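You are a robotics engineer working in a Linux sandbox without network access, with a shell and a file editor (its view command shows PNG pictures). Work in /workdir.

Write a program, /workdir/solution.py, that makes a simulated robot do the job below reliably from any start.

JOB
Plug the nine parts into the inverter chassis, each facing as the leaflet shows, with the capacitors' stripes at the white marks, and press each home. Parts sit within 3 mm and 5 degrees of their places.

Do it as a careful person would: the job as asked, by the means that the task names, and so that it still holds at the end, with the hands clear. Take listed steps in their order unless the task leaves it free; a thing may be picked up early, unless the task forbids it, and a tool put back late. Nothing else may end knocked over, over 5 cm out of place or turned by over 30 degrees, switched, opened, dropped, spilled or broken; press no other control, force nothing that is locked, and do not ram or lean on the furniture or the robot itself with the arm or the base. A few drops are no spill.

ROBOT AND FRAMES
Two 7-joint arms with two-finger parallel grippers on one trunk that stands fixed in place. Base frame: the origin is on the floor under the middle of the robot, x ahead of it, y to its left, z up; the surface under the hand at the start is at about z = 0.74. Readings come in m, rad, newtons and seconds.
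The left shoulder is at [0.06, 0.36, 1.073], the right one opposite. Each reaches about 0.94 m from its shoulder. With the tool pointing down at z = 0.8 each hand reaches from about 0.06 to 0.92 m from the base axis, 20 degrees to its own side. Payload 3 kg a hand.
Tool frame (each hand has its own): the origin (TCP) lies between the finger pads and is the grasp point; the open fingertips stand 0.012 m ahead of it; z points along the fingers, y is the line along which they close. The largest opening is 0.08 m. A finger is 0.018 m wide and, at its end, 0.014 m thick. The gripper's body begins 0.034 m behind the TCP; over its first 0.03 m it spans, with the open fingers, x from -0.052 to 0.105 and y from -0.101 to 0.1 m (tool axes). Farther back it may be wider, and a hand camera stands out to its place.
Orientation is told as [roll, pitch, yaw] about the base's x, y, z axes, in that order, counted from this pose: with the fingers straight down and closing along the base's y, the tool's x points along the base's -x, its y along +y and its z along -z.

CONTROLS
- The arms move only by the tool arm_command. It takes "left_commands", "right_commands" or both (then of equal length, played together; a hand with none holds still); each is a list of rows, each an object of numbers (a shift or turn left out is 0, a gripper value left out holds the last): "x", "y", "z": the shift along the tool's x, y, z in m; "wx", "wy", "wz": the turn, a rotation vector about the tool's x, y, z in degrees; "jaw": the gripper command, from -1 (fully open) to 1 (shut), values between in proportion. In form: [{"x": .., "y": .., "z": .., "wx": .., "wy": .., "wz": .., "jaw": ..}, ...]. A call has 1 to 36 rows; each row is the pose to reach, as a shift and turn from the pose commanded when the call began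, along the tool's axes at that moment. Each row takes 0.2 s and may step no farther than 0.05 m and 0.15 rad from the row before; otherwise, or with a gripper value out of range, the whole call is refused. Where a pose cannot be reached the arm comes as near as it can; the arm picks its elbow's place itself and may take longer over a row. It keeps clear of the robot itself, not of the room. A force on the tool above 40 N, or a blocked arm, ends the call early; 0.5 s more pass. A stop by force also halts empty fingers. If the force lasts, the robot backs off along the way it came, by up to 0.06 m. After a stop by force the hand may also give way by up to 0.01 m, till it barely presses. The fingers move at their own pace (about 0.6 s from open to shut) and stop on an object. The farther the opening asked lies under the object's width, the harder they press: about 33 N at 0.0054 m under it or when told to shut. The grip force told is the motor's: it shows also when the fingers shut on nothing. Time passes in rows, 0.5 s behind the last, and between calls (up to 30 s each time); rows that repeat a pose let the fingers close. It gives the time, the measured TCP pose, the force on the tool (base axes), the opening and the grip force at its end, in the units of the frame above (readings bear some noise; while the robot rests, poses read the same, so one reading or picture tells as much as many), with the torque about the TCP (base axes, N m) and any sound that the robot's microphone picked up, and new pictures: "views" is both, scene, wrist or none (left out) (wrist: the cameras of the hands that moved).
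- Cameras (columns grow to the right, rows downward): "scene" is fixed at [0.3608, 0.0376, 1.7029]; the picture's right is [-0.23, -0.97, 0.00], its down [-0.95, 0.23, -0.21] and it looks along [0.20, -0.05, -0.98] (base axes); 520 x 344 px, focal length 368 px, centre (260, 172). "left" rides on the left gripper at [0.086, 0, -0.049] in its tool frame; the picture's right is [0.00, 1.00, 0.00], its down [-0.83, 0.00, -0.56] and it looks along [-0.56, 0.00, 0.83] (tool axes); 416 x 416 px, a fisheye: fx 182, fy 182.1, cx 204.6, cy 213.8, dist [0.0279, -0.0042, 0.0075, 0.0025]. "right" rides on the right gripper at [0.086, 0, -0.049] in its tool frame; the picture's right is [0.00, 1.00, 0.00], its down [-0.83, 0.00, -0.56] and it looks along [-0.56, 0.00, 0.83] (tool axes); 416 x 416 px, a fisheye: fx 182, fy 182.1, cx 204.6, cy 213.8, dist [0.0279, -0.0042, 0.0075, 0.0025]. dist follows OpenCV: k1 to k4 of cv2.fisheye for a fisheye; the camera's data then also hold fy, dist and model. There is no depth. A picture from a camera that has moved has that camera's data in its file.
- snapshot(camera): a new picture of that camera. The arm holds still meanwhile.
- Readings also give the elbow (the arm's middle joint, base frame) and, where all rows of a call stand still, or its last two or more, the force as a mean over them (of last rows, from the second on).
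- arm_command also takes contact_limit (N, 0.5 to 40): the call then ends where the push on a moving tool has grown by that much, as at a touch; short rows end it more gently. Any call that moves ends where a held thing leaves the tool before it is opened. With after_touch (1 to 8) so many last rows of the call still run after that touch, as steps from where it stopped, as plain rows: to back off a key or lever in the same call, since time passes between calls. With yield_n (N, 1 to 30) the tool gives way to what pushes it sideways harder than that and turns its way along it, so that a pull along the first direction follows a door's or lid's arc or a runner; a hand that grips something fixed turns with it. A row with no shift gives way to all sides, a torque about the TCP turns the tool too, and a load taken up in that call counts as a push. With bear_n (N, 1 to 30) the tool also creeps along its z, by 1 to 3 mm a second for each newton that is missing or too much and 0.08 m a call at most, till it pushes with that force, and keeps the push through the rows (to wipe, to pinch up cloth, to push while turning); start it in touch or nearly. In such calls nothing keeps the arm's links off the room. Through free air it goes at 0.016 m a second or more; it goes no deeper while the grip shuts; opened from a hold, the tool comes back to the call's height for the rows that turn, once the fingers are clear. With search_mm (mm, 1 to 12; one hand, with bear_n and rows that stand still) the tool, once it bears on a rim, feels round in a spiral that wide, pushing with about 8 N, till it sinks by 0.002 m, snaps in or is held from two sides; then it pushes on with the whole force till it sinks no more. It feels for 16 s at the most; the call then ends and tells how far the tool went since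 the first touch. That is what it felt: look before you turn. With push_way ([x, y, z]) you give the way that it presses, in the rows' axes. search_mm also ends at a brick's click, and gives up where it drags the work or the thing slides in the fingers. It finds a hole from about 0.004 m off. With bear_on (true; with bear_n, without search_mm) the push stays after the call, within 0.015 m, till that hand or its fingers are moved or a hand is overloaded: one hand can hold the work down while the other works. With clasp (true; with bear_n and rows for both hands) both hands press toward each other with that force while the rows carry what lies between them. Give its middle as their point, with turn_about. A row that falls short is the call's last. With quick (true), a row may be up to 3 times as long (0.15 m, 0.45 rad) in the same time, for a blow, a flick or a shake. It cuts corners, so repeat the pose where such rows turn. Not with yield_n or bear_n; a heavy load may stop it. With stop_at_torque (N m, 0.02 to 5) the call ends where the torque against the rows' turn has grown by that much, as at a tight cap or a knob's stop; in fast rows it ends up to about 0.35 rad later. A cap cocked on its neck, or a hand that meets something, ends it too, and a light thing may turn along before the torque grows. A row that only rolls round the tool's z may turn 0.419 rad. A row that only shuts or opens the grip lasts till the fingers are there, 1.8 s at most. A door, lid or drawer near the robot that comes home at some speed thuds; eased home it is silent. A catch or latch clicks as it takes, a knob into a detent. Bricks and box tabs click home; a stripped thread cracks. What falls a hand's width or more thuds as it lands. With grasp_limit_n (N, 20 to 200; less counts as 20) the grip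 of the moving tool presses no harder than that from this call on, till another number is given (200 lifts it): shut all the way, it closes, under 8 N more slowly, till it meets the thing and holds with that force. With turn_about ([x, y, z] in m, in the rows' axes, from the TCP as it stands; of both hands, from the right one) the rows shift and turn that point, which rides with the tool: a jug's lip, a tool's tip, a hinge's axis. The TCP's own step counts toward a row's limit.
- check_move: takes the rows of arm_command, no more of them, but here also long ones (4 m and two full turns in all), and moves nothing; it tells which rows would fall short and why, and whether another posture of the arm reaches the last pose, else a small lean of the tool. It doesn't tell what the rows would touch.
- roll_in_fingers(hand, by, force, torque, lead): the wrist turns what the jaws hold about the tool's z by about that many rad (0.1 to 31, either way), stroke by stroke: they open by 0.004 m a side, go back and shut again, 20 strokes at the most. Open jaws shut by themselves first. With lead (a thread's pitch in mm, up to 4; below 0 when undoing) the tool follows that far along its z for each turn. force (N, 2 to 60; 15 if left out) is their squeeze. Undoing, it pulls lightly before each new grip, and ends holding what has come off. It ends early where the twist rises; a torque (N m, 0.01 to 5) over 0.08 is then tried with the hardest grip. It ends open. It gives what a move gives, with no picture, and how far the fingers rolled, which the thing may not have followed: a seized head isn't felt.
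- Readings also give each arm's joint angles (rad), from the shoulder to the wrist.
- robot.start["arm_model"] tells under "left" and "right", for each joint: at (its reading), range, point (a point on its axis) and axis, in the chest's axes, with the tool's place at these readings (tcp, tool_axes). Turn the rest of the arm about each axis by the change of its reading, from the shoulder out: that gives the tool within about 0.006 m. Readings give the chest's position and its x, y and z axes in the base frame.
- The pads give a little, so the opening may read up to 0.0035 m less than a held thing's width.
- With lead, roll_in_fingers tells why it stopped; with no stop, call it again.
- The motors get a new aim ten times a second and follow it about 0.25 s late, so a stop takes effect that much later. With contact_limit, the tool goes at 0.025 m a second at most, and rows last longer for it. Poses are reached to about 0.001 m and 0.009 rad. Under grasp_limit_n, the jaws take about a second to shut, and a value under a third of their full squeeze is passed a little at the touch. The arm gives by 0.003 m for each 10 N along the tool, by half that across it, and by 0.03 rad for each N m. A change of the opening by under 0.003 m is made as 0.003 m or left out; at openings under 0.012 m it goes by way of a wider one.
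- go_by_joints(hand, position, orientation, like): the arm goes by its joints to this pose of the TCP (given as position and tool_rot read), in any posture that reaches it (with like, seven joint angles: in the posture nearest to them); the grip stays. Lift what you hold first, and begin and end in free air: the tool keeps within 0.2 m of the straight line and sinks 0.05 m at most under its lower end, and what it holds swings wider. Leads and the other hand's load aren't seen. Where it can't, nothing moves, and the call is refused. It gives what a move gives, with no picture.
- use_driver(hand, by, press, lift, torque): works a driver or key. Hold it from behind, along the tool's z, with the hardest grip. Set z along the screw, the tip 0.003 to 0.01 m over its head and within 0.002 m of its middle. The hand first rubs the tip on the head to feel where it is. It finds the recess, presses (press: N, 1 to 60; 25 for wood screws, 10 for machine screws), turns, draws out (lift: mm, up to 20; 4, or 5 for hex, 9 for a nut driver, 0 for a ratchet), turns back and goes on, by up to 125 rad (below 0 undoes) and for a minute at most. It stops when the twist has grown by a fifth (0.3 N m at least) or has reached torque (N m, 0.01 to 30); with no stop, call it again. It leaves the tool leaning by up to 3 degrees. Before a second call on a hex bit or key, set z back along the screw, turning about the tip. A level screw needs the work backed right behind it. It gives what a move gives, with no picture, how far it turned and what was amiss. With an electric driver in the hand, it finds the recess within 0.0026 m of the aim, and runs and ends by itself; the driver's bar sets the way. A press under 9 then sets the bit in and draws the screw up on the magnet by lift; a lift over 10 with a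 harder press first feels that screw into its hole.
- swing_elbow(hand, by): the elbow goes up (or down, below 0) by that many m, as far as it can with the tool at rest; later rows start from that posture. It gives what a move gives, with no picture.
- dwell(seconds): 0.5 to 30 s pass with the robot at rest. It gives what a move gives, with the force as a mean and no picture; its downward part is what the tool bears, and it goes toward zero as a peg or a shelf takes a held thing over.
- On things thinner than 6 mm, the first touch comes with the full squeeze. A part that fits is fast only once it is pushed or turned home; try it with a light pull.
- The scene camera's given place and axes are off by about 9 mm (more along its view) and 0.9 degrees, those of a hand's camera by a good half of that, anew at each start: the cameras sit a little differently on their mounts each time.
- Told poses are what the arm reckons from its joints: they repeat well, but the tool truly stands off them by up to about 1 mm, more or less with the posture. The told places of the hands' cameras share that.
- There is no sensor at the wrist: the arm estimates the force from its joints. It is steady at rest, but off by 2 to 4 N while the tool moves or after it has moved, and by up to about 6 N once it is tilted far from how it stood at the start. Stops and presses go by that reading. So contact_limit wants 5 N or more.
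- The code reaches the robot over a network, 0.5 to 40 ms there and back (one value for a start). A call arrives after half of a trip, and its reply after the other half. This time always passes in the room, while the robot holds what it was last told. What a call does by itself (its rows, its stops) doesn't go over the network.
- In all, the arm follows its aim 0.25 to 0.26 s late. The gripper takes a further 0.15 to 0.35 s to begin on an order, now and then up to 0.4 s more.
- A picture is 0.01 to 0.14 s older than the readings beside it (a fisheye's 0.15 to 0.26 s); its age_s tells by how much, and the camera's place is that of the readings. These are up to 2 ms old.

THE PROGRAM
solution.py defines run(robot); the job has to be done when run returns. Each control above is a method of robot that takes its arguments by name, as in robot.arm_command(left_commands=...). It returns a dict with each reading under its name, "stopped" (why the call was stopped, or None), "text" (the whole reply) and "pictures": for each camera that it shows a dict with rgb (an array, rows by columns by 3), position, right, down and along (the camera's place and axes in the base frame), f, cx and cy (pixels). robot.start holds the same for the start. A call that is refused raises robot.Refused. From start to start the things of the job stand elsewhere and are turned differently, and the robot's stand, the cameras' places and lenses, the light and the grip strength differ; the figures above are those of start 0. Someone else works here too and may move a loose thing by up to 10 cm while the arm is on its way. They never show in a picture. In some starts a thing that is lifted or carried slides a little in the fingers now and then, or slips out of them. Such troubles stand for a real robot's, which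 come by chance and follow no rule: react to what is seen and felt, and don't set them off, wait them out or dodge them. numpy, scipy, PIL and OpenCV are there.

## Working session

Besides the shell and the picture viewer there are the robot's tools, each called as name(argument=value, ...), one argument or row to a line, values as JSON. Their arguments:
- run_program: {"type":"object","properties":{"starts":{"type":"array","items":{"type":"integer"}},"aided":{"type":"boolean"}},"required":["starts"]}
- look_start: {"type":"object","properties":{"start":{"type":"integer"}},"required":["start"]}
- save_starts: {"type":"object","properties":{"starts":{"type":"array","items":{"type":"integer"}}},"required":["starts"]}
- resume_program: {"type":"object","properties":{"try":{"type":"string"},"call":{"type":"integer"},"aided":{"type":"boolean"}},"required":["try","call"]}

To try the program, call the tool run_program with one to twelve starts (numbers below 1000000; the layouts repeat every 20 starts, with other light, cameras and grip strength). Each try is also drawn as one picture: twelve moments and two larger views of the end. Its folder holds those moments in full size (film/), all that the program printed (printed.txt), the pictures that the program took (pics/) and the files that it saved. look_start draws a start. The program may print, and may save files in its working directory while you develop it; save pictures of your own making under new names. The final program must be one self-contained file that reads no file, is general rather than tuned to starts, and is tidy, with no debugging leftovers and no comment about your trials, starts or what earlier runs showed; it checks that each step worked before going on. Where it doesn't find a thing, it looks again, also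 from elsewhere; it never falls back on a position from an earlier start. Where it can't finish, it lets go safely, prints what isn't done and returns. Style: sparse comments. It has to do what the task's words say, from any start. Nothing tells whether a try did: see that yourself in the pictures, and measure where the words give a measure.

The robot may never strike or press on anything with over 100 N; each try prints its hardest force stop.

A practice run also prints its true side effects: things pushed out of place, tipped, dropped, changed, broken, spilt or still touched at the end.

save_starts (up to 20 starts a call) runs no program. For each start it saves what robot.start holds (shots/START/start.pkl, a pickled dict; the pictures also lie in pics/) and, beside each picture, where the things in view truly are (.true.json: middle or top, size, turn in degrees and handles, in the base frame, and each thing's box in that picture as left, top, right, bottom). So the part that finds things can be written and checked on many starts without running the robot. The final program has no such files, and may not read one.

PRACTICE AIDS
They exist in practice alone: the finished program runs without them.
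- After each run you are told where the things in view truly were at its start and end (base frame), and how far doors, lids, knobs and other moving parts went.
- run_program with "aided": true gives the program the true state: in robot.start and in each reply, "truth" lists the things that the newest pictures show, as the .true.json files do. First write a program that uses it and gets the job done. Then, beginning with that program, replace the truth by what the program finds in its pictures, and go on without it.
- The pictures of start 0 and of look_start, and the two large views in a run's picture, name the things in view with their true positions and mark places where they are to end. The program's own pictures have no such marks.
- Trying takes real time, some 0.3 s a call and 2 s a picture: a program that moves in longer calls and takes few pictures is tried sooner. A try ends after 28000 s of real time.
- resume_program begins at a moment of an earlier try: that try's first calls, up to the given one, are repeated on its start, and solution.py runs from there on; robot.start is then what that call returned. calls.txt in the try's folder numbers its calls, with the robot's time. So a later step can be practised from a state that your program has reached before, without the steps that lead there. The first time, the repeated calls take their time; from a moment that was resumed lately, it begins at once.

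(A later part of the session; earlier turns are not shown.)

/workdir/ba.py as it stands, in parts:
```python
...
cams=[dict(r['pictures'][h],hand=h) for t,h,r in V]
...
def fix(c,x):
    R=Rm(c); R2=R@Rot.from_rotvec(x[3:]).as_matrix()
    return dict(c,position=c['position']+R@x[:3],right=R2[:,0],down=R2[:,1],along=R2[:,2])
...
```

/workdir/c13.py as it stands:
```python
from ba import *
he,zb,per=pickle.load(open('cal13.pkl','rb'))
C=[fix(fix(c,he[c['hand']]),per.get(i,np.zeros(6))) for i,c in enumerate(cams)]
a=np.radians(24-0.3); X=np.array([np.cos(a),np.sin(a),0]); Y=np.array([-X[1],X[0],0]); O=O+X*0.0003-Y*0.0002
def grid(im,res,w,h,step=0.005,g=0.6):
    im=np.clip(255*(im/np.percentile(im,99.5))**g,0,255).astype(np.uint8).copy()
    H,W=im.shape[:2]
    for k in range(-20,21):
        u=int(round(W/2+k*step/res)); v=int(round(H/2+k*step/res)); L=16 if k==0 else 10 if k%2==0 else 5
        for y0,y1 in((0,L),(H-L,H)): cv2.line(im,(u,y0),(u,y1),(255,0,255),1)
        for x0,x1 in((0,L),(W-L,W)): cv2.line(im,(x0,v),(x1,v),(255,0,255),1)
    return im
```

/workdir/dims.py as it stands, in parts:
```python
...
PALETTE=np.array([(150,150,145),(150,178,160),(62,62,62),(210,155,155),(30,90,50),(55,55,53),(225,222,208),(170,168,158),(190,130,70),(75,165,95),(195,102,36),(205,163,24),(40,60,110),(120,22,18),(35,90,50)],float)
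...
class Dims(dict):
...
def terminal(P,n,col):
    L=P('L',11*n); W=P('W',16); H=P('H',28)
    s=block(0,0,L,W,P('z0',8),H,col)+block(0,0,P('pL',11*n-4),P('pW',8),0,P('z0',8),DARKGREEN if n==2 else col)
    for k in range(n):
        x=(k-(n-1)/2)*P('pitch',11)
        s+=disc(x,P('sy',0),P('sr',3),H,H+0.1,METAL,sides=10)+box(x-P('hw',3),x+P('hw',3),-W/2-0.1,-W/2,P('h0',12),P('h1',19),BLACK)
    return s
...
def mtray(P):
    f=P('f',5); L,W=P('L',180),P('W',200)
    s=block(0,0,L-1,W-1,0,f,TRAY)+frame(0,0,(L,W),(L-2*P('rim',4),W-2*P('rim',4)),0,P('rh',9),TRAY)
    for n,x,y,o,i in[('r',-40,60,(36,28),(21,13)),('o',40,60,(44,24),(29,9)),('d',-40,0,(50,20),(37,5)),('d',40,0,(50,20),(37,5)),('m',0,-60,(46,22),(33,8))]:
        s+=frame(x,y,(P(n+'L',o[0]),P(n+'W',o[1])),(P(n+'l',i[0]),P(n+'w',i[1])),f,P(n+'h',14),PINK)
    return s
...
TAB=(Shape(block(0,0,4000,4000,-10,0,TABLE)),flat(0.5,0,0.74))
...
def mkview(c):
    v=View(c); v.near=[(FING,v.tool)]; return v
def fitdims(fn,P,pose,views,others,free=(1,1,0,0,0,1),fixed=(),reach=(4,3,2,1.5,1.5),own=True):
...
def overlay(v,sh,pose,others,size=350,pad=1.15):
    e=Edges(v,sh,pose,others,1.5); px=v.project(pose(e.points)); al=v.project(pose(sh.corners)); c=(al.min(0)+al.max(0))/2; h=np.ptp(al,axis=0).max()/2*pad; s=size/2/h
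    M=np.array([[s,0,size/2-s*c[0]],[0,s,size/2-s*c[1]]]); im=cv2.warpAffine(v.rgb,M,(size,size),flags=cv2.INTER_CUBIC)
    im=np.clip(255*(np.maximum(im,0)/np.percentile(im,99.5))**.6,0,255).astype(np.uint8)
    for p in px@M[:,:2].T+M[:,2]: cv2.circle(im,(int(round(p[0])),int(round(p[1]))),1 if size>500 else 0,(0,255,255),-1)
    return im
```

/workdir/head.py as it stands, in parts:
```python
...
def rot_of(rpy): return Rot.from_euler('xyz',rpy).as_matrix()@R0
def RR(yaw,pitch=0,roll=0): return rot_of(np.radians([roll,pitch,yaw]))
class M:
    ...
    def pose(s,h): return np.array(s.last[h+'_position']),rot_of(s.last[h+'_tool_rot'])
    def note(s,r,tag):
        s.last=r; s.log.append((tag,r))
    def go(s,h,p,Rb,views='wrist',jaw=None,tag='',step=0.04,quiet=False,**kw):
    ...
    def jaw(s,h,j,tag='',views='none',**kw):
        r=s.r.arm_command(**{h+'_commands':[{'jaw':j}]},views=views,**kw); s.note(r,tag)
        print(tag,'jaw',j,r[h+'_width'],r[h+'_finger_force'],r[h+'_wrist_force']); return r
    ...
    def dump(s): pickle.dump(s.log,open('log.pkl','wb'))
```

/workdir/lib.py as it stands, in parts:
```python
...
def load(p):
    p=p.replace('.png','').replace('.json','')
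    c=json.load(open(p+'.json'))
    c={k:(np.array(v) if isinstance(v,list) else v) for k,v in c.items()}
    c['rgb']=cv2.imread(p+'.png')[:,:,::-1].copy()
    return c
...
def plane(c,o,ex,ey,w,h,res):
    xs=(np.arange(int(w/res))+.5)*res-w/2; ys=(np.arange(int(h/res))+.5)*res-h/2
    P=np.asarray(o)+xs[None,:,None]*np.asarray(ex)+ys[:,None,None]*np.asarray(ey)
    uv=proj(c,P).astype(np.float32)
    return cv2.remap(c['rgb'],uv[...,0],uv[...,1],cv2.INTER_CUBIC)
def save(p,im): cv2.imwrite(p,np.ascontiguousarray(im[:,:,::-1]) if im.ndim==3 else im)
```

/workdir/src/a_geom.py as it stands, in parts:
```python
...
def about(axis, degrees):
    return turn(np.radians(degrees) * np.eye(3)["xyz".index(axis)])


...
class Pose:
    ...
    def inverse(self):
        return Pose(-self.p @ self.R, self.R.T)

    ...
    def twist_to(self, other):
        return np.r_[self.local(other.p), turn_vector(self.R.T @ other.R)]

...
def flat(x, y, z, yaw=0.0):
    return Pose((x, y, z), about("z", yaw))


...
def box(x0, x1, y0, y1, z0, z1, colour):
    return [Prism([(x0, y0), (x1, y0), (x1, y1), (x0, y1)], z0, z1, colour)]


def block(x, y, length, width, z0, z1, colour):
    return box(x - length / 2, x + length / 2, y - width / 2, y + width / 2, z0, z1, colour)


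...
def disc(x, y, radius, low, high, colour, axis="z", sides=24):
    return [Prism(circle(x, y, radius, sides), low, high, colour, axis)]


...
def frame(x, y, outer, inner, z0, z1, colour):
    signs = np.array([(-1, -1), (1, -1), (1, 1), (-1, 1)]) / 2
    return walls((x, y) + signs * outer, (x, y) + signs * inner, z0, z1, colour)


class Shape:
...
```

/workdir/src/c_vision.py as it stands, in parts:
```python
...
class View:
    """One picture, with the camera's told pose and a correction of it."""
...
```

View /workdir/v/a.png

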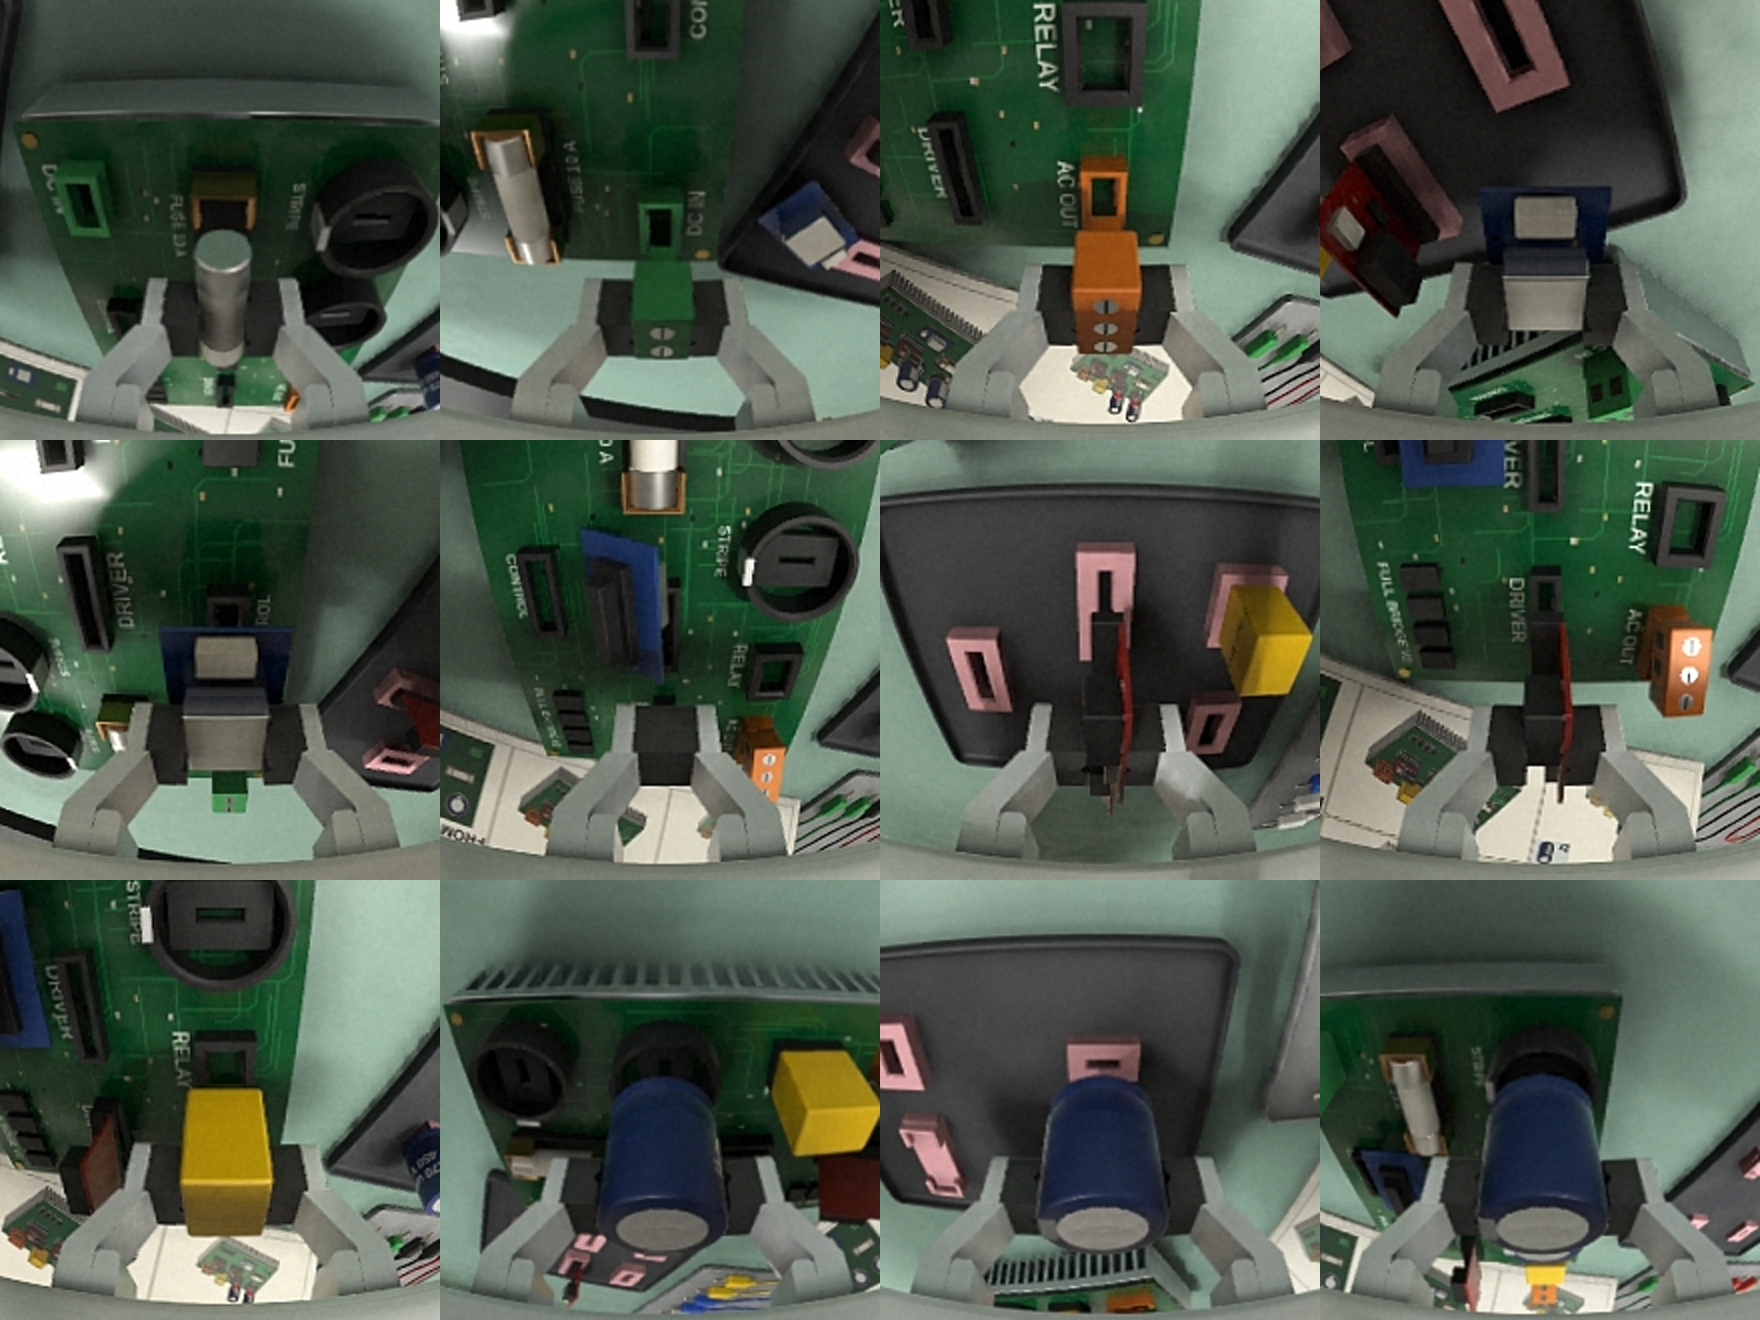

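```bash
cd /workdir
cat > c13b.py <<'E'
import c13,pickle,numpy as np
from lib import *
from head import rot_of
L=pickle.load(open('runs/006_start13/log.pkl','rb'))
def get(tag,k=0):
    t,r=[x for x in L if x[0]==tag][k]; (h,p),=r['pictures'].items()
    return c13.fix(dict(p,hand=h),c13.he[h]),r
E
python3 - <<'E'
from c13b import *
ims=[]
for tag,k,h in(('green:side',0,'left'),('green:side',1,'left'),('card:side',0,'right')):
    c,r=get(tag,k); p=np.array(r[h+'_position']); R=rot_of(r[h+'_tool_rot'])
    if tag[0]=='c': ims.append(c13.grid(plane(c,p-R[:,2]*0.12,R[:,1],R[:,2],0.3,0.3,0.0005),0.0005,0,0,0.01))
    else: ims.append(c13.grid(plane(c,p-R[:,2]*0.02,R[:,k],R[:,2],0.12,0.12,0.0002),0.0002,0,0))
c,r=get('cap:air'); 
row=np.hstack(ims)
s=c13.cams[0]
save('v/a.png',row)
E
```

```text
(no output)
```

View /workdir/v/a.png

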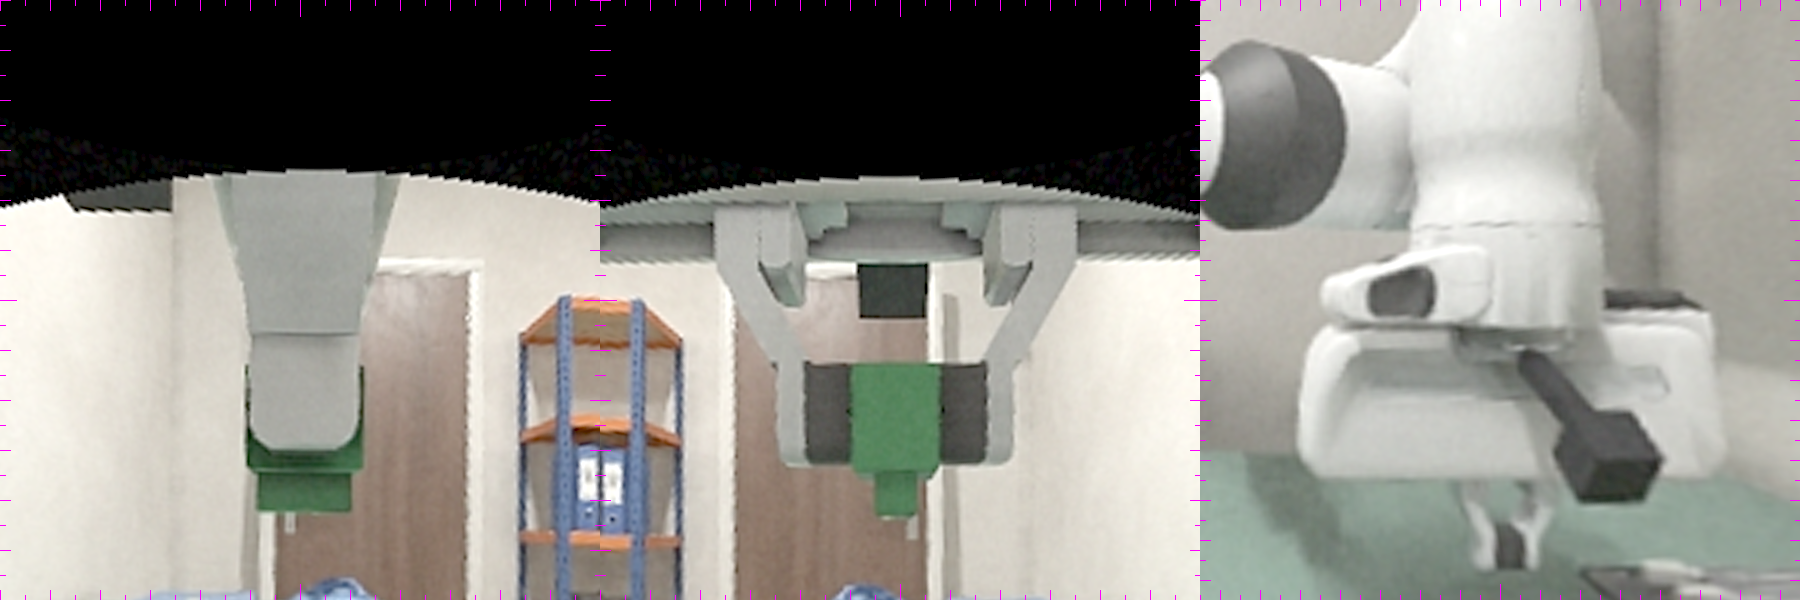

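```bash
cd /workdir; cat head.py > solution.py; cat >> solution.py <<'E'
def run(robot):
    m=M(robot); a=np.radians(23.66); X=np.array([np.cos(a),np.sin(a),0]); Y=np.array([-X[1],X[0],0]); O=np.array([.5993,.025,.7807]); Z=np.array([0,0,1.])
    h='left'
    for pitch in (50,60,68,-25,-33,-42):
        m.go(h,[.45,.42,.9],RR(-90),views='none',quiet=True,jaw=0)
        R=RR(-90,pitch); m.go(h,[.42,.42,.82],R,views='none',quiet=True)
        r=m.go(h,[.42,.42,.74],R,views='none',contact_limit=6,quiet=True,step=0.01,tag='pitch%d'%pitch)
        print('   moment',r['left_moment'],r['left_joint angles'])
        m.go(h,[.42,.42,.82],R,views='none',quiet=True)
    m.go(h,[.45,.42,1.0],RR(-90),views='none',quiet=True)
    h='right'
    def job(name,p,pyaw,g,rel,width,sock,off):
        def tcp(p,yaw): return np.array(p)+Rot.from_euler('z',yaw,degrees=True).apply(np.array(g)/1000)
        y0=pyaw+rel; t=tcp(p,pyaw); op=1-2*min(0.08,width+0.014)/0.08
        m.go(h,t*[1,1,0]+0.9*Z,RR(y0),views='none',jaw=op,quiet=True)
        m.go(h,t+0.03*Z,RR(y0),tag=name+':pre',quiet=True)
        m.go(h,t,RR(y0),views='none',contact_limit=8,tag=name+':down',quiet=True)
        m.jaw(h,1,tag=name+':grip',views='wrist')
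        m.go(h,t*[1,1,0]+0.9*Z,RR(y0),views='none',quiet=True)
        y1=23.66+rel; t=tcp(O+X*sock[0]/1000+Y*sock[1]/1000,23.66)
        m.go(h,t*[1,1,0]+0.9*Z,RR(y1),views='none',quiet=True)
        m.go(h,t+0.014*Z,RR(y1),tag=name+':hover',quiet=True)
        for dx,dy in [(0,d) for d in(-2.4,-1.6,-.8,0,.8,1.6,2.4)]+[(d,0) for d in(-2.4,-1.6,-.8,.8,1.6,2.4)]:
            q=t+(X*dx+Y*dy)/1000
            r0=m.go(h,q+0.012*Z,RR(y1),views='none',quiet=True)
            p0,Ra=m.pose(h); d=Ra.T@(q+0.002*Z-p0)
            r=robot.arm_command(right_commands=[dict(zip('xyz',map(float,d*k/8))) for k in range(1,9)],contact_limit=5); m.note(r,name+':probe')
            e=(np.array(r[h+'_position'])-t)*1000; e0=(p0-t)*1000
            print(name,(dx,dy),'from %.1f %.1f at %.1f %.1f z %.1f'%(e0@X,e0@Y,e@X,e@Y,e[2]),np.round([np.dot(r[h+'_wrist_force'],k) for k in(X,Y,Z)],1),r.get('heard',''))
            m.go(h,np.array(r[h+'_position'])+0.008*Z,RR(y1),views='none',quiet=True)
        m.go(h,t+(X*off[0]+Y*off[1])/1000+0.011*Z,RR(y1),views='none',quiet=True)
        r=robot.arm_command(right_commands=[{}]*6,bear_n=26,search_mm=4); m.note(r,name+':search'); e=(np.array(r[h+'_position'])-t)*1000
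        print(name,'search',r['t'],'at %.1f %.1f z %.1f'%(e@X,e@Y,e[2]),r[h+'_wrist_force'],r.get('heard',''),r['stopped'],[l for l in r['text'].split('\n') if not l.startswith(('left','right','chest','t:'))])
        r=robot.dwell(seconds=0.5); m.note(r,''); print('dwell',r[h+'_position'],r[h+'_wrist_force'])
        r=robot.arm_command(right_commands=[{}]*4,bear_n=1); m.note(r,''); print('unload',r[h+'_position'],r[h+'_wrist_force'])
        m.jaw(h,op,tag=name+':open')
        m.go(h,t+0.03*Z,RR(y1),tag=name+':after')
        m.go(h,t*[1,1,0]+0.92*Z,RR(y1),views='none',quiet=True)
    job('org',[.65,-.24,.747],-90,[0,0,24],0,.016,(88,48),(1.5,1.5))
    job('module',[.54,-.1403,.745],-112.3,[-4,0,27],180,.021,(-8,-50),(-1.5,1.5))
    m.go(h,[.6,-.1,.95],RR(60),views='none',quiet=True)
    job('card',[.59,-.24,.747],-90,[-6,0,43],0,.011,(8,-2),(1.5,-2))
    m.dump()
E
```

```text
(no output)
```

run_program(
  starts=[13],
)

```text
start 13: the program ran to its end; ended at 288 s after 185 calls; force stops 0; side effects: none; picture: runs/007_start13/film.png
truly, at the start (base frame, m): inverter chassis middle [0.599, 0.025, 0.768], turned 24.0 degrees; link capacitor middle [0.64, 0.318, 0.772], turned -90.0 degrees; link capacitor middle [0.64, 0.242, 0.772], turned -90.0 degrees; green terminal block middle [0.593, 0.407, 0.754], turned 128.0 degrees; cartridge fuse middle [0.544, 0.25, 0.76], turned -90.0 degrees; yellow relay middle [0.65, -0.16, 0.767], turned -90.0 degrees; orange terminal block middle [0.65, -0.24, 0.761], turned -90.0 degrees; driver card middle [0.589, -0.16, 0.77], turned -90.0 degrees; driver card middle [0.589, -0.24, 0.77], turned -90.0 degrees; control module middle [0.54, -0.14, 0.757], turned -112.0 degrees; module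 tray middle [0.59, -0.2, 0.747], turned -90.0 degrees; capacitor tray middle [0.59, 0.28, 0.749], turned -90.0 degrees; yellow banana plug middle [0.772, -0.216, 0.751], turned -90.0 degrees; yellow banana plug middle [0.772, -0.256, 0.751], turned -90.0 degrees; blue banana plug middle [0.772, -0.292, 0.751], turned -90.0 degrees; blue banana plug middle [0.772, -0.332, 0.751], turned -90.0 degrees
truly, at the end (base frame, m): inverter chassis middle [0.599, 0.025, 0.768], turned 24.0 degrees; link capacitor middle [0.64, 0.318, 0.772], turned -90.0 degrees; link capacitor middle [0.64, 0.242, 0.772], turned -90.0 degrees; green terminal block middle [0.593, 0.407, 0.754], turned 128.0 degrees; cartridge fuse middle [0.544, 0.25, 0.76], turned -90.0 degrees; yellow relay middle [0.65, -0.16, 0.767], turned -90.0 degrees; orange terminal block middle [0.661, 0.104, 0.795], turned 23.0 degrees; driver card middle [0.59, -0.16, 0.77], turned -90.0 degrees; driver card middle [0.608, 0.026, 0.805], turned 24.0 degrees; control module middle [0.612, -0.024, 0.793], turned 24.0 degrees; inverter leaflet middle [0.878, 0.045, 0.873], turned -90.0 degrees; module tray middle [0.59, -0.2, 0.747], turned -90.0 degrees; capacitor tray middle [0.59, 0.28, 0.749], turned -90.0 degrees; yellow banana plug middle [0.772, -0.216, 0.751], turned -90.0 degrees; green banana plug middle [0.772, 0.296, 0.751], turned -90.0 degrees; yellow banana plug middle [0.772, -0.256, 0.751], turned -90.0 degrees
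 0.3 z 7.0 [ 0.6 -0.4  0.9] 
module (-0.8, 0) from -0.5 0.1 at -0.5 0.3 z 6.8 [0.3 0.6 0. ] 
module (0.8, 0) from 1.0 0.3 at 1.1 0.3 z 7.2 [-0.3 -0.7  1.6] 
module (1.6, 0) from 1.5 -0.1 at 1.6 0.3 z 7.6 [-1.2 -0.3  0. ] 
module (2.4, 0) from 2.6 0.2 at 2.6 0.2 z 7.7 [-0.7  0.5 -0.2] 
module search 197.9 at 0.1 0.3 z 0.6 [-0.1, -0.5, 1.8] snap stopped in row 6 (right hand): it sank and bears again, or is held from two sides; the commanded pose is now the measured one ['the right tool went since the first touch: [0.0003, 0.0002, -0.0056]', 'heard: snap', 'stopped in row 6 (right hand): it sank and bears again, or is held from two sides; the commanded pose is now the measured one']
dwell [0.6083, -0.0253, 0.8083] [0.5, -0.2, 1.2]
unload [0.6083, -0.0253, 0.8083] [0.5, -0.3, 1.1]
module:open jaw 0.12499999999999989 0.035 0.0 [0.3, -0.1, 0.6]
module:after r [ 0.6084 -0.0256  0.8377] -> [0.6086, -0.0253, 0.8378] [-0.002, 0.004, -2.725] [0.1, 0.8, 1.0] 0.035 
card:grip jaw 1 0.0102 45.0 [0.3, -0.4, -0.3]
card (0, -2.4) from 0.5 -2.2 at 0.0 -1.8 z 6.6 [-0.4 -0.2  1. ] 
card (0, -1.6) from -0.1 -1.4 at -0.1 -0.2 z 4.7 [-0.1  0.5  0.2] 
card (0, -0.8) from 0.1 -0.9 at 0.4 -0.3 z 5.3 [ 0.5 -0.   1.2] 
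card (0, 0) from 0.4 -0.0 at 0.4 -0.4 z 5.4 [0.5 0.3 1.2] 
card (0, 0.8) from 0.6 1.0 at 0.3 -0.1 z 5.0 [0.8 0.2 0.5] 
card (0, 1.6) from 0.5 1.1 at 0.6 0.3 z 5.4 [ 0.4 -1.7  0.7] 
card (0, 2.4) from -0.2 2.4 at 0.5 1.4 z 6.0 [ 1.5  0.3 -0.2] 
card (-2.4, 0) from -2.9 -0.5 at -2.7 0.2 z 6.4 [1.  0.3 0.7] 
card (-1.6, 0) from -1.2 -0.4 at -0.8 -0.0 z 5.4 [-0.1  0.8  0.8] 
card (-0.8, 0) from -0.8 -0.4 at -0.4 0.2 z 5.1 [ 0.6 -0.3  1.6] 
card (0.8, 0) from 1.0 0.1 at 0.9 -0.3 z 5.7 [ 0.8 -0.8  1.1] 
card (1.6, 0) from 1.6 -0.0 at 1.6 -0.1 z 6.5 [-0.2  0.3  0.6] 
card (2.4, 0) from 2.2 -0.2 at 2.7 -0.3 z 6.9 [0.1 0.8 0.9] 
card search 283.0 at -0.1 -0.6 z -0.2 [0.3, 1.0, 0.1] snap stopped in row 6 (right hand): it sank and bears again, or is held from two sides; the commanded pose is now the measured one ['the right tool went since the first touch: [-0.0018, 0.0004, -0.0067]', 'heard: snap', 'stopped in row 6 (right hand): it sank and bears again, or is held from two sides; the commanded pose is now the measured one']
dwell [0.6021, 0.0234, 0.8235] [-0.2, 0.8, 0.1]
unload [0.6021, 0.0234, 0.8235] [0.0, 1.1, -0.2]
card:open jaw 0.375 0.0252 0.0 [-0.1, 0.9, -0.6]
card:after r [0.6019 0.024  0.8537] -> [0.6017, 0.0241, 0.8533] [-0.002, -0.004, 0.412] [0.1, 1.7, 0.6] 0.0252
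```

```bash
cd /workdir; sed 's/(left hand).*//' $(ls -d runs/*start13 | tail -1)/printed.txt | cut -c1-420 | head -48
```

```text
pitch50 l [0.42 0.42 0.74] -> [0.4199, 0.4198, 0.7548] [0.004, 0.873, -1.567] [-0.3, 2.0, 1.4] 0.0401 stopped in row 8 
   moment [-0.37, 0.02, -0.17] [0.227, 0.447, -0.098, 2.555, -1.304, 0.86, -0.19]
pitch60 l [0.42 0.42 0.74] -> [0.4193, 0.4205, 0.7627] [-0.007, 1.047, -1.576] [-1.5, 2.3, 2.7] 0.0401 stopped in row 8 
   moment [-0.35, -0.04, -0.24] [0.232, 0.497, -0.017, 2.513, -1.278, 1.072, -0.152]
pitch68 l [0.42 0.42 0.74] -> [0.4195, 0.4205, 0.7713] [-0.009, 1.183, -1.578] [-0.8, 4.1, 2.2] 0.0401 stopped in row 7 
   moment [-0.41, -0.15, -0.23] [0.239, 0.541, 0.033, 2.477, -1.258, 1.236, -0.126]
pitch-25 l [0.42 0.42 0.74] -> [0.4204, 0.4194, 0.7552] [0.002, -0.438, -1.569] [-0.8, -0.8, 1.1] 0.0401 stopped in row 9 
   moment [0.05, 0.07, 0.09] [0.017, 0.367, -0.22, 2.597, 1.119, 0.572, -2.831]
pitch-33 l [0.42 0.42 0.74] -> [0.4195, 0.4196, 0.7556] [-0.002, -0.576, -1.567] [-0.1, -0.4, 1.1] 0.0401 stopped in row 9 
   moment [0.03, -0.08, 0.09] [0.038, 0.405, -0.316, 2.553, 1.14, 0.759, -2.899]
pitch-42 l [0.42 0.42 0.74] -> [0.4203, 0.4199, 0.7675] [0.0, -0.731, -1.567] [-1.8, -1.2, 9.1] 0.0401 stopped in row 6 
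   moment [1.04, 0.15, 0.39] [0.044, 0.429, -0.405, 2.512, 1.127, 0.97, -2.937]
org:grip jaw 1 0.0153 45.2 [-0.8, -0.2, 0.7]
org (0, -2.4) from -0.1 -2.6 at 0.4 -0.5 z 7.2 [0.6 2.8 0.2] 
org (0, -1.6) from -0.1 -1.8 at 0.5 -0.7 z 7.7 [0.6 0.6 0.5] 
org (0, -0.8) from -0.4 -0.7 at 0.3 -0.8 z 7.4 [-0.  -0.1  0.7] 
org (0, 0) from 0.0 0.1 at 0.4 0.5 z 9.4 [0.6 1.2 0.4] 
org (0, 0.8) from 0.2 1.3 at 0.1 0.2 z 7.3 [0.2 0.2 1.4] 
org (0, 1.6) from -0.0 1.3 at 0.1 0.4 z 9.0 [ 0.5 -1.2 -0.4] 
org (0, 2.4) from -0.1 2.4 at 0.5 1.2 z 7.6 [ 0.5 -0.1  0.5] 
org (-2.4, 0) from -1.9 0.5 at -1.7 0.1 z 8.7 [1.8 0.3 1.3] 
org (-1.6, 0) from -1.4 0.3 at -0.5 0.6 z 7.6 [1.6 1.6 1.1] 
org (-0.8, 0) from -0.9 0.3 at -0.4 -0.1 z 9.3 [ 0.3  2.  -0.1] 
org (0.8, 0) from 0.6 -0.6 at 0.9 0.5 z 7.9 [1.3 0.6 1.5] 
org (1.6, 0) from 1.5 0.8 at 1.6 0.4 z 8.3 [0.8 0.6 1.4] 
org (2.4, 0) from 1.4 -0.6 at 2.7 0.6 z 8.6 [-0.8 -0.4 -0.2] 
org search 123.2 at 0.4 -0.0 z 0.9 [-1.0, -0.3, 1.4] snap stopped in row 6 (right hand): it sank and bears again, or is held from two sides; the commanded pose is now the measured one ['the right tool went since the first touch: [-0.0009, -0.0006, -0.0074]', 'heard: snap', 'stopped in row 6 (right hand): it sank and bears again, or is held from two sides; the commanded pose is now the measured one']
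dwell [0.661, 0.1044, 0.8056] [-0.2, 0.4, 0.3]
unload [0.661, 0.1044, 0.8056] [0.2, 1.0, 0.1]
org:open jaw 0.25 0.0303 0.2 [0.2, 0.8, -0.3]
org:after r [0.6606 0.1043 0.8347] -> [0.6614, 0.1044, 0.8351] [0.002, -0.005, 0.407] [0.7, 0.6, 0.1] 0.0303 
module:grip jaw 1 0.0211 44.6 [0.6, 0.7, -0.4]
module (0, -2.4) from -0.2 -2.3 at 0.3 -2.0 z 7.8 [ 0.1 -0.6 -0.5] 
module (0, -1.6) from -0.4 -2.2 at -0.2 -1.7 z 7.9 [0.8 0.9 0.1] 
module (0, -0.8) from -0.2 -0.2 at 0.3 0.1 z 6.9 [ 1.4 -0.3  1.8] 
module (0, 0) from 0.2 0.2 at -0.1 0.2 z 6.7 [1.  0.3 1.1] 
module (0, 0.8) from -0.4 0.1 at -0.2 0.4 z 8.5 [ 0.8 -0.1 -0.7] 
module (0, 1.6) from 0.4 1.7 at 1.0 0.3 z 8.7 [ 0.9 -2.4  1.1] 
module (0, 2.4) from -0.4 2.4 at -0.3 2.3 z 7.6 [-0.1  0.3  0.1] 
module (-2.4, 0) from -2.0 -0.4 at -2.0 0.0 z 7.5 [ 0.2  0.5 -0.1] 
module (-1.6, 0) from -1.8 -0.1 at -0.6 0.3 z 7.0 [ 0.6 -0.4  0.9] 
module (-0.8, 0) from -0.5 0.1 at -0.5 0.3 z 6.8 [0.3 0.6 0. ] 
module (0.8, 0) from 1.0 0.3 at 1.1 0.3 z 7.2 [-0.3 -0.7  1.6] 
module (1.6, 0) from 1.5 -0.1 at 1.6 0.3 z 7.6 [-1.2 -0.3  0. ] 
module (2.4, 0) from 2.6 0.2 at 2.6 0.2 z 7.7 [-0.7  0.5 -0.2] 
module search 197.9 at 0.1 0.3 z 0.6 [-0.1, -0.5, 1.8] snap stopped in row 6 (right hand): it sank and bears again, or is held from two sides; the commanded pose is now the measured one ['the right tool went since the first touch: [0.0003, 0.0002, -0.0056]', 'heard: snap', 'stopped in row 6 (right hand): it sank and bears again, or is held from two sides; the commanded pose is now the measured one']
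dwell [0.6083, -0.0253, 0.8083] [0.5, -0.2, 1.2]
unload [0.6083, -0.0253, 0.8083] [0.5, -0.3, 1.1]
```

```bash
cd /workdir
cat > fit3.py <<'E'
import c13,c13b,pickle,dims
from lib import save
from dims import *
from head import rot_of
V=[mkview(c) for c in c13.C]
def mtray2(P):
    s=mtray(P); return s
fs={'mtray':mtray,'ctray':ctray}
for k,pose,vs,init in(('mtray',flat(.59,-.2,.74,-90),V[18:30],dict(rim=3,rh=11,mL=49,mW=24,mh=14.6,oL=45,oW=25,dL=53,dW=21,dh=14.6,oh=14.6,rh_=0)),('ctray',flat(.59,.28,.74,-90),V[30:34],dict(rim=3,rh=11,gx=-42,gy=-45,gL=35,gW=25,gh=15))):
    P=Dims(init); P.pop('rh_',0); fitdims(fs[k],P,pose,vs,[TAB],fixed=('f','L','W'),reach=(3,2,2,1.5))
def relay(P): return block(0,0,P('L',28.5),P('W',22),P('z0',6),P('H',41),YELLOW)+block(P('px',9),0,P('pt',2),P('pW',12),0,P('z0',6),YELLOW)+block(-P('px',9),0,P('pt',2),P('pW',12),0,P('z0',6),YELLOW)
def module(P):
    return (block(0,0,P('L',56),P('W',32),P('z0',12),P('z1',13.6),BLUE)+block(0,0,P('pL',32),P('pW',7),0,P('pz',7),BLACK)+block(0,0,P('hL',41),P('hW',12),P('pz',7),P('z0',12),BLACK)
      +box(P('s0',-16),P('s1',8),-P('sw',10.7),P('sw',10.7),P('z1',13.6),P('H',25),METAL)+box(P('w0',18),P('w1',26),-P('ww',7),P('ww',7),P('z1',13.6),P('wz',19.5),WHITE))
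def cap(P):
    H=P('H',50)
    return (disc(0,0,P('R',17.2),P('z0',5),H,BLUE)+disc(0,0,P('r',12),H,H+.1,METAL)+block(0,P('py',5),P('pw',2.5),P('pl',2.5),0,P('z0',5),METAL)+block(0,-P('py',5),P('pw',2.5),P('pl',2.5),0,P('z0',5),METAL)
      +box(-P('sw',7.2),P('sw',7.2),-P('sy',17.5),-15,P('s0',11),P('s1',48),WHITE)+box(-P('tw',5.5),P('tw',5.5),-P('t0',16),-P('t1',13),H,H+.2,WHITE))
dims.PALETTE[TABLE]=(170,170,160)
ims=[]
for name,fn,h,g,rel in(('fuse',fuse,'left',[0,0,6],0),('green',lambda P:terminal(P,2,GREEN),'left',[0,0,24],180),('org',lambda P:terminal(P,3,ORANGE),'right',[0,0,24],0),('module',module,'right',[-4,0,27],180),('relay',relay,'right',[0,0,35],0),('cap',cap,'left',[0,0,42],-90)):
    G=Pose(np.array(g)/1000,about('z',rel)@np.diag([-1.,1,-1])); vs=[]
    for tag,k in((':side',0),(':side',1),(':air',0)):
        c,r=c13b.get(name+tag,k); T=Pose(r[h+'_position'],rot_of(r[h+'_tool_rot'])); v=View(c); v.told=T.inverse()@v.told; vs.append(v)
        w=r[h+'_width']*500
        v.near=[(Shape(block(0,w+7,19,13.5,-40,12.5,HAND)+block(0,-w-7,19,13.5,-40,12.5,HAND)),Pose())]
    bg=[(Shape(frame(0,0,(900,900),(800,800),-400,400,TABLE)+block(0,0,900,900,400,410,TABLE)),Pose())]
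    P=Dims({'pitch':10.2,'h0':14.3,'h1':21.3,'z0':7.5} if name in('green','org') else {}); print(name,end=' ')
    pose=fitdims(fn,P,G.inverse(),vs,bg,free=(1,1,1,1,1,1),reach=(4,3,2,2,1.5,1.5)); print('    in hand',np.round(G.inverse().twist_to(pose)*([1000]*3+[57.3]*3),1))
    ims+=[overlay(v,Shape(fn(P)),pose,bg,290) for v in vs]
save('v/a.png',np.vstack([np.hstack(ims[r*6:r*6+6]) for r in range(3)]))
E
python3 fit3.py
```

```text
mtray [ 0.5904 -0.2003  0.74  ] -89.83 bias -0.00 med 0.25 rim=2.3 rh=11.2 mL=49.3 mW=24.1 mh=14.2 oL=45.6 oW=24.9 dL=53.1 dW=21.5 dh=14.1 oh=15.2 rL=37.5 rW=28.9 rl=22.6 rw=14.8 ol=31.1 ow=10.9 dl=36.4 dw=7.2 ml=33.3 mw=8.3
ctray [0.5904 0.2805 0.74  ] -89.94 bias 0.05 med 0.27 rim=2.1 rh=10.8 gx=-42.1 gy=-45.4 gL=35.7 gW=25.9 gh=14.9 cL=19.3 cW=29.3 cl=3.1? cw=15.0? ch=12.3? gl=19.4 gw=8.8 fL=58.5 fW=22.5 fl=54.4 fw=14.8 fc=15.6 fh=18.2 fb=13.2
fuse fuse [ 0.     -0.0005  0.0061] -179.49 bias -0.03 med 0.17 r=6.5 c=12.6 R=6.5 L=25.4
    in hand [-0.  -0.5 -0.1 -0.8 -1.7 -0.5]
green <lambda> [0.0008 0.0001 0.0235] 1.17 bias -0.54 med 0.79 pitch=10.4? h0=14.3? h1=21.3? z0=6.4? L=22.6? W=17.6? H=29.2? pL=19.3? pW=10.4? sy=0.4? sr=2.6 hw=3.0?
    in hand [ 0.8 -0.1  0.5 -0.3  0.1 -1.2]
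org <lambda> [-0.0001 -0.0005  0.0232] 179.99 bias -0.30 med 0.38 pitch=10.8 h0=14.3? h1=21.3? z0=7.0 L=32.8 W=16.0 H=28.1 pL=29.1 pW=8.3 sy=-0.1 sr=2.8 hw=3.0?
    in hand [ 0.1 -0.5  0.8 -0.1 -0.1  0. ]
module module [ 0.0029 -0.0004  0.0267] -0.35 bias 0.06 med 0.23 L=55.6? W=32.2 z0=12.0 z1=13.3 pL=31.9? pW=6.7? pz=7.0 hL=39.8? hW=13.5? s0=-15.9? s1=7.8 sw=11.3 H=24.2 w0=18.2 w1=25.9 ww=7.3 wz=19.9
    in hand [-1.1  0.4  0.3  0.2  0.1  0.3]
relay relay [-0.0012 -0.0007  0.0348] -179.79 bias 0.02 med 0.13 L=28.3 W=21.4 z0=7.0 H=40.7 px=8.9? pt=2.0? pW=12.0
    in hand [ 1.2 -0.7  0.2 -0.8  0.1 -0.2]
cap cap [-0.0005 -0.0001  0.0419] 90.12 bias -0.19 med 0.26 H=50.1? R=17.1 z0=5.0? r=12.0 py=5.0? pw=2.5? pl=2.5? sw=7.1 sy=17.8 s0=10.4? s1=48.5? tw=5.5? t0=11.5? t1=11.3?
    in hand [-0.1 -0.5  0.1 -0.4 -0.5 -0.1]
```

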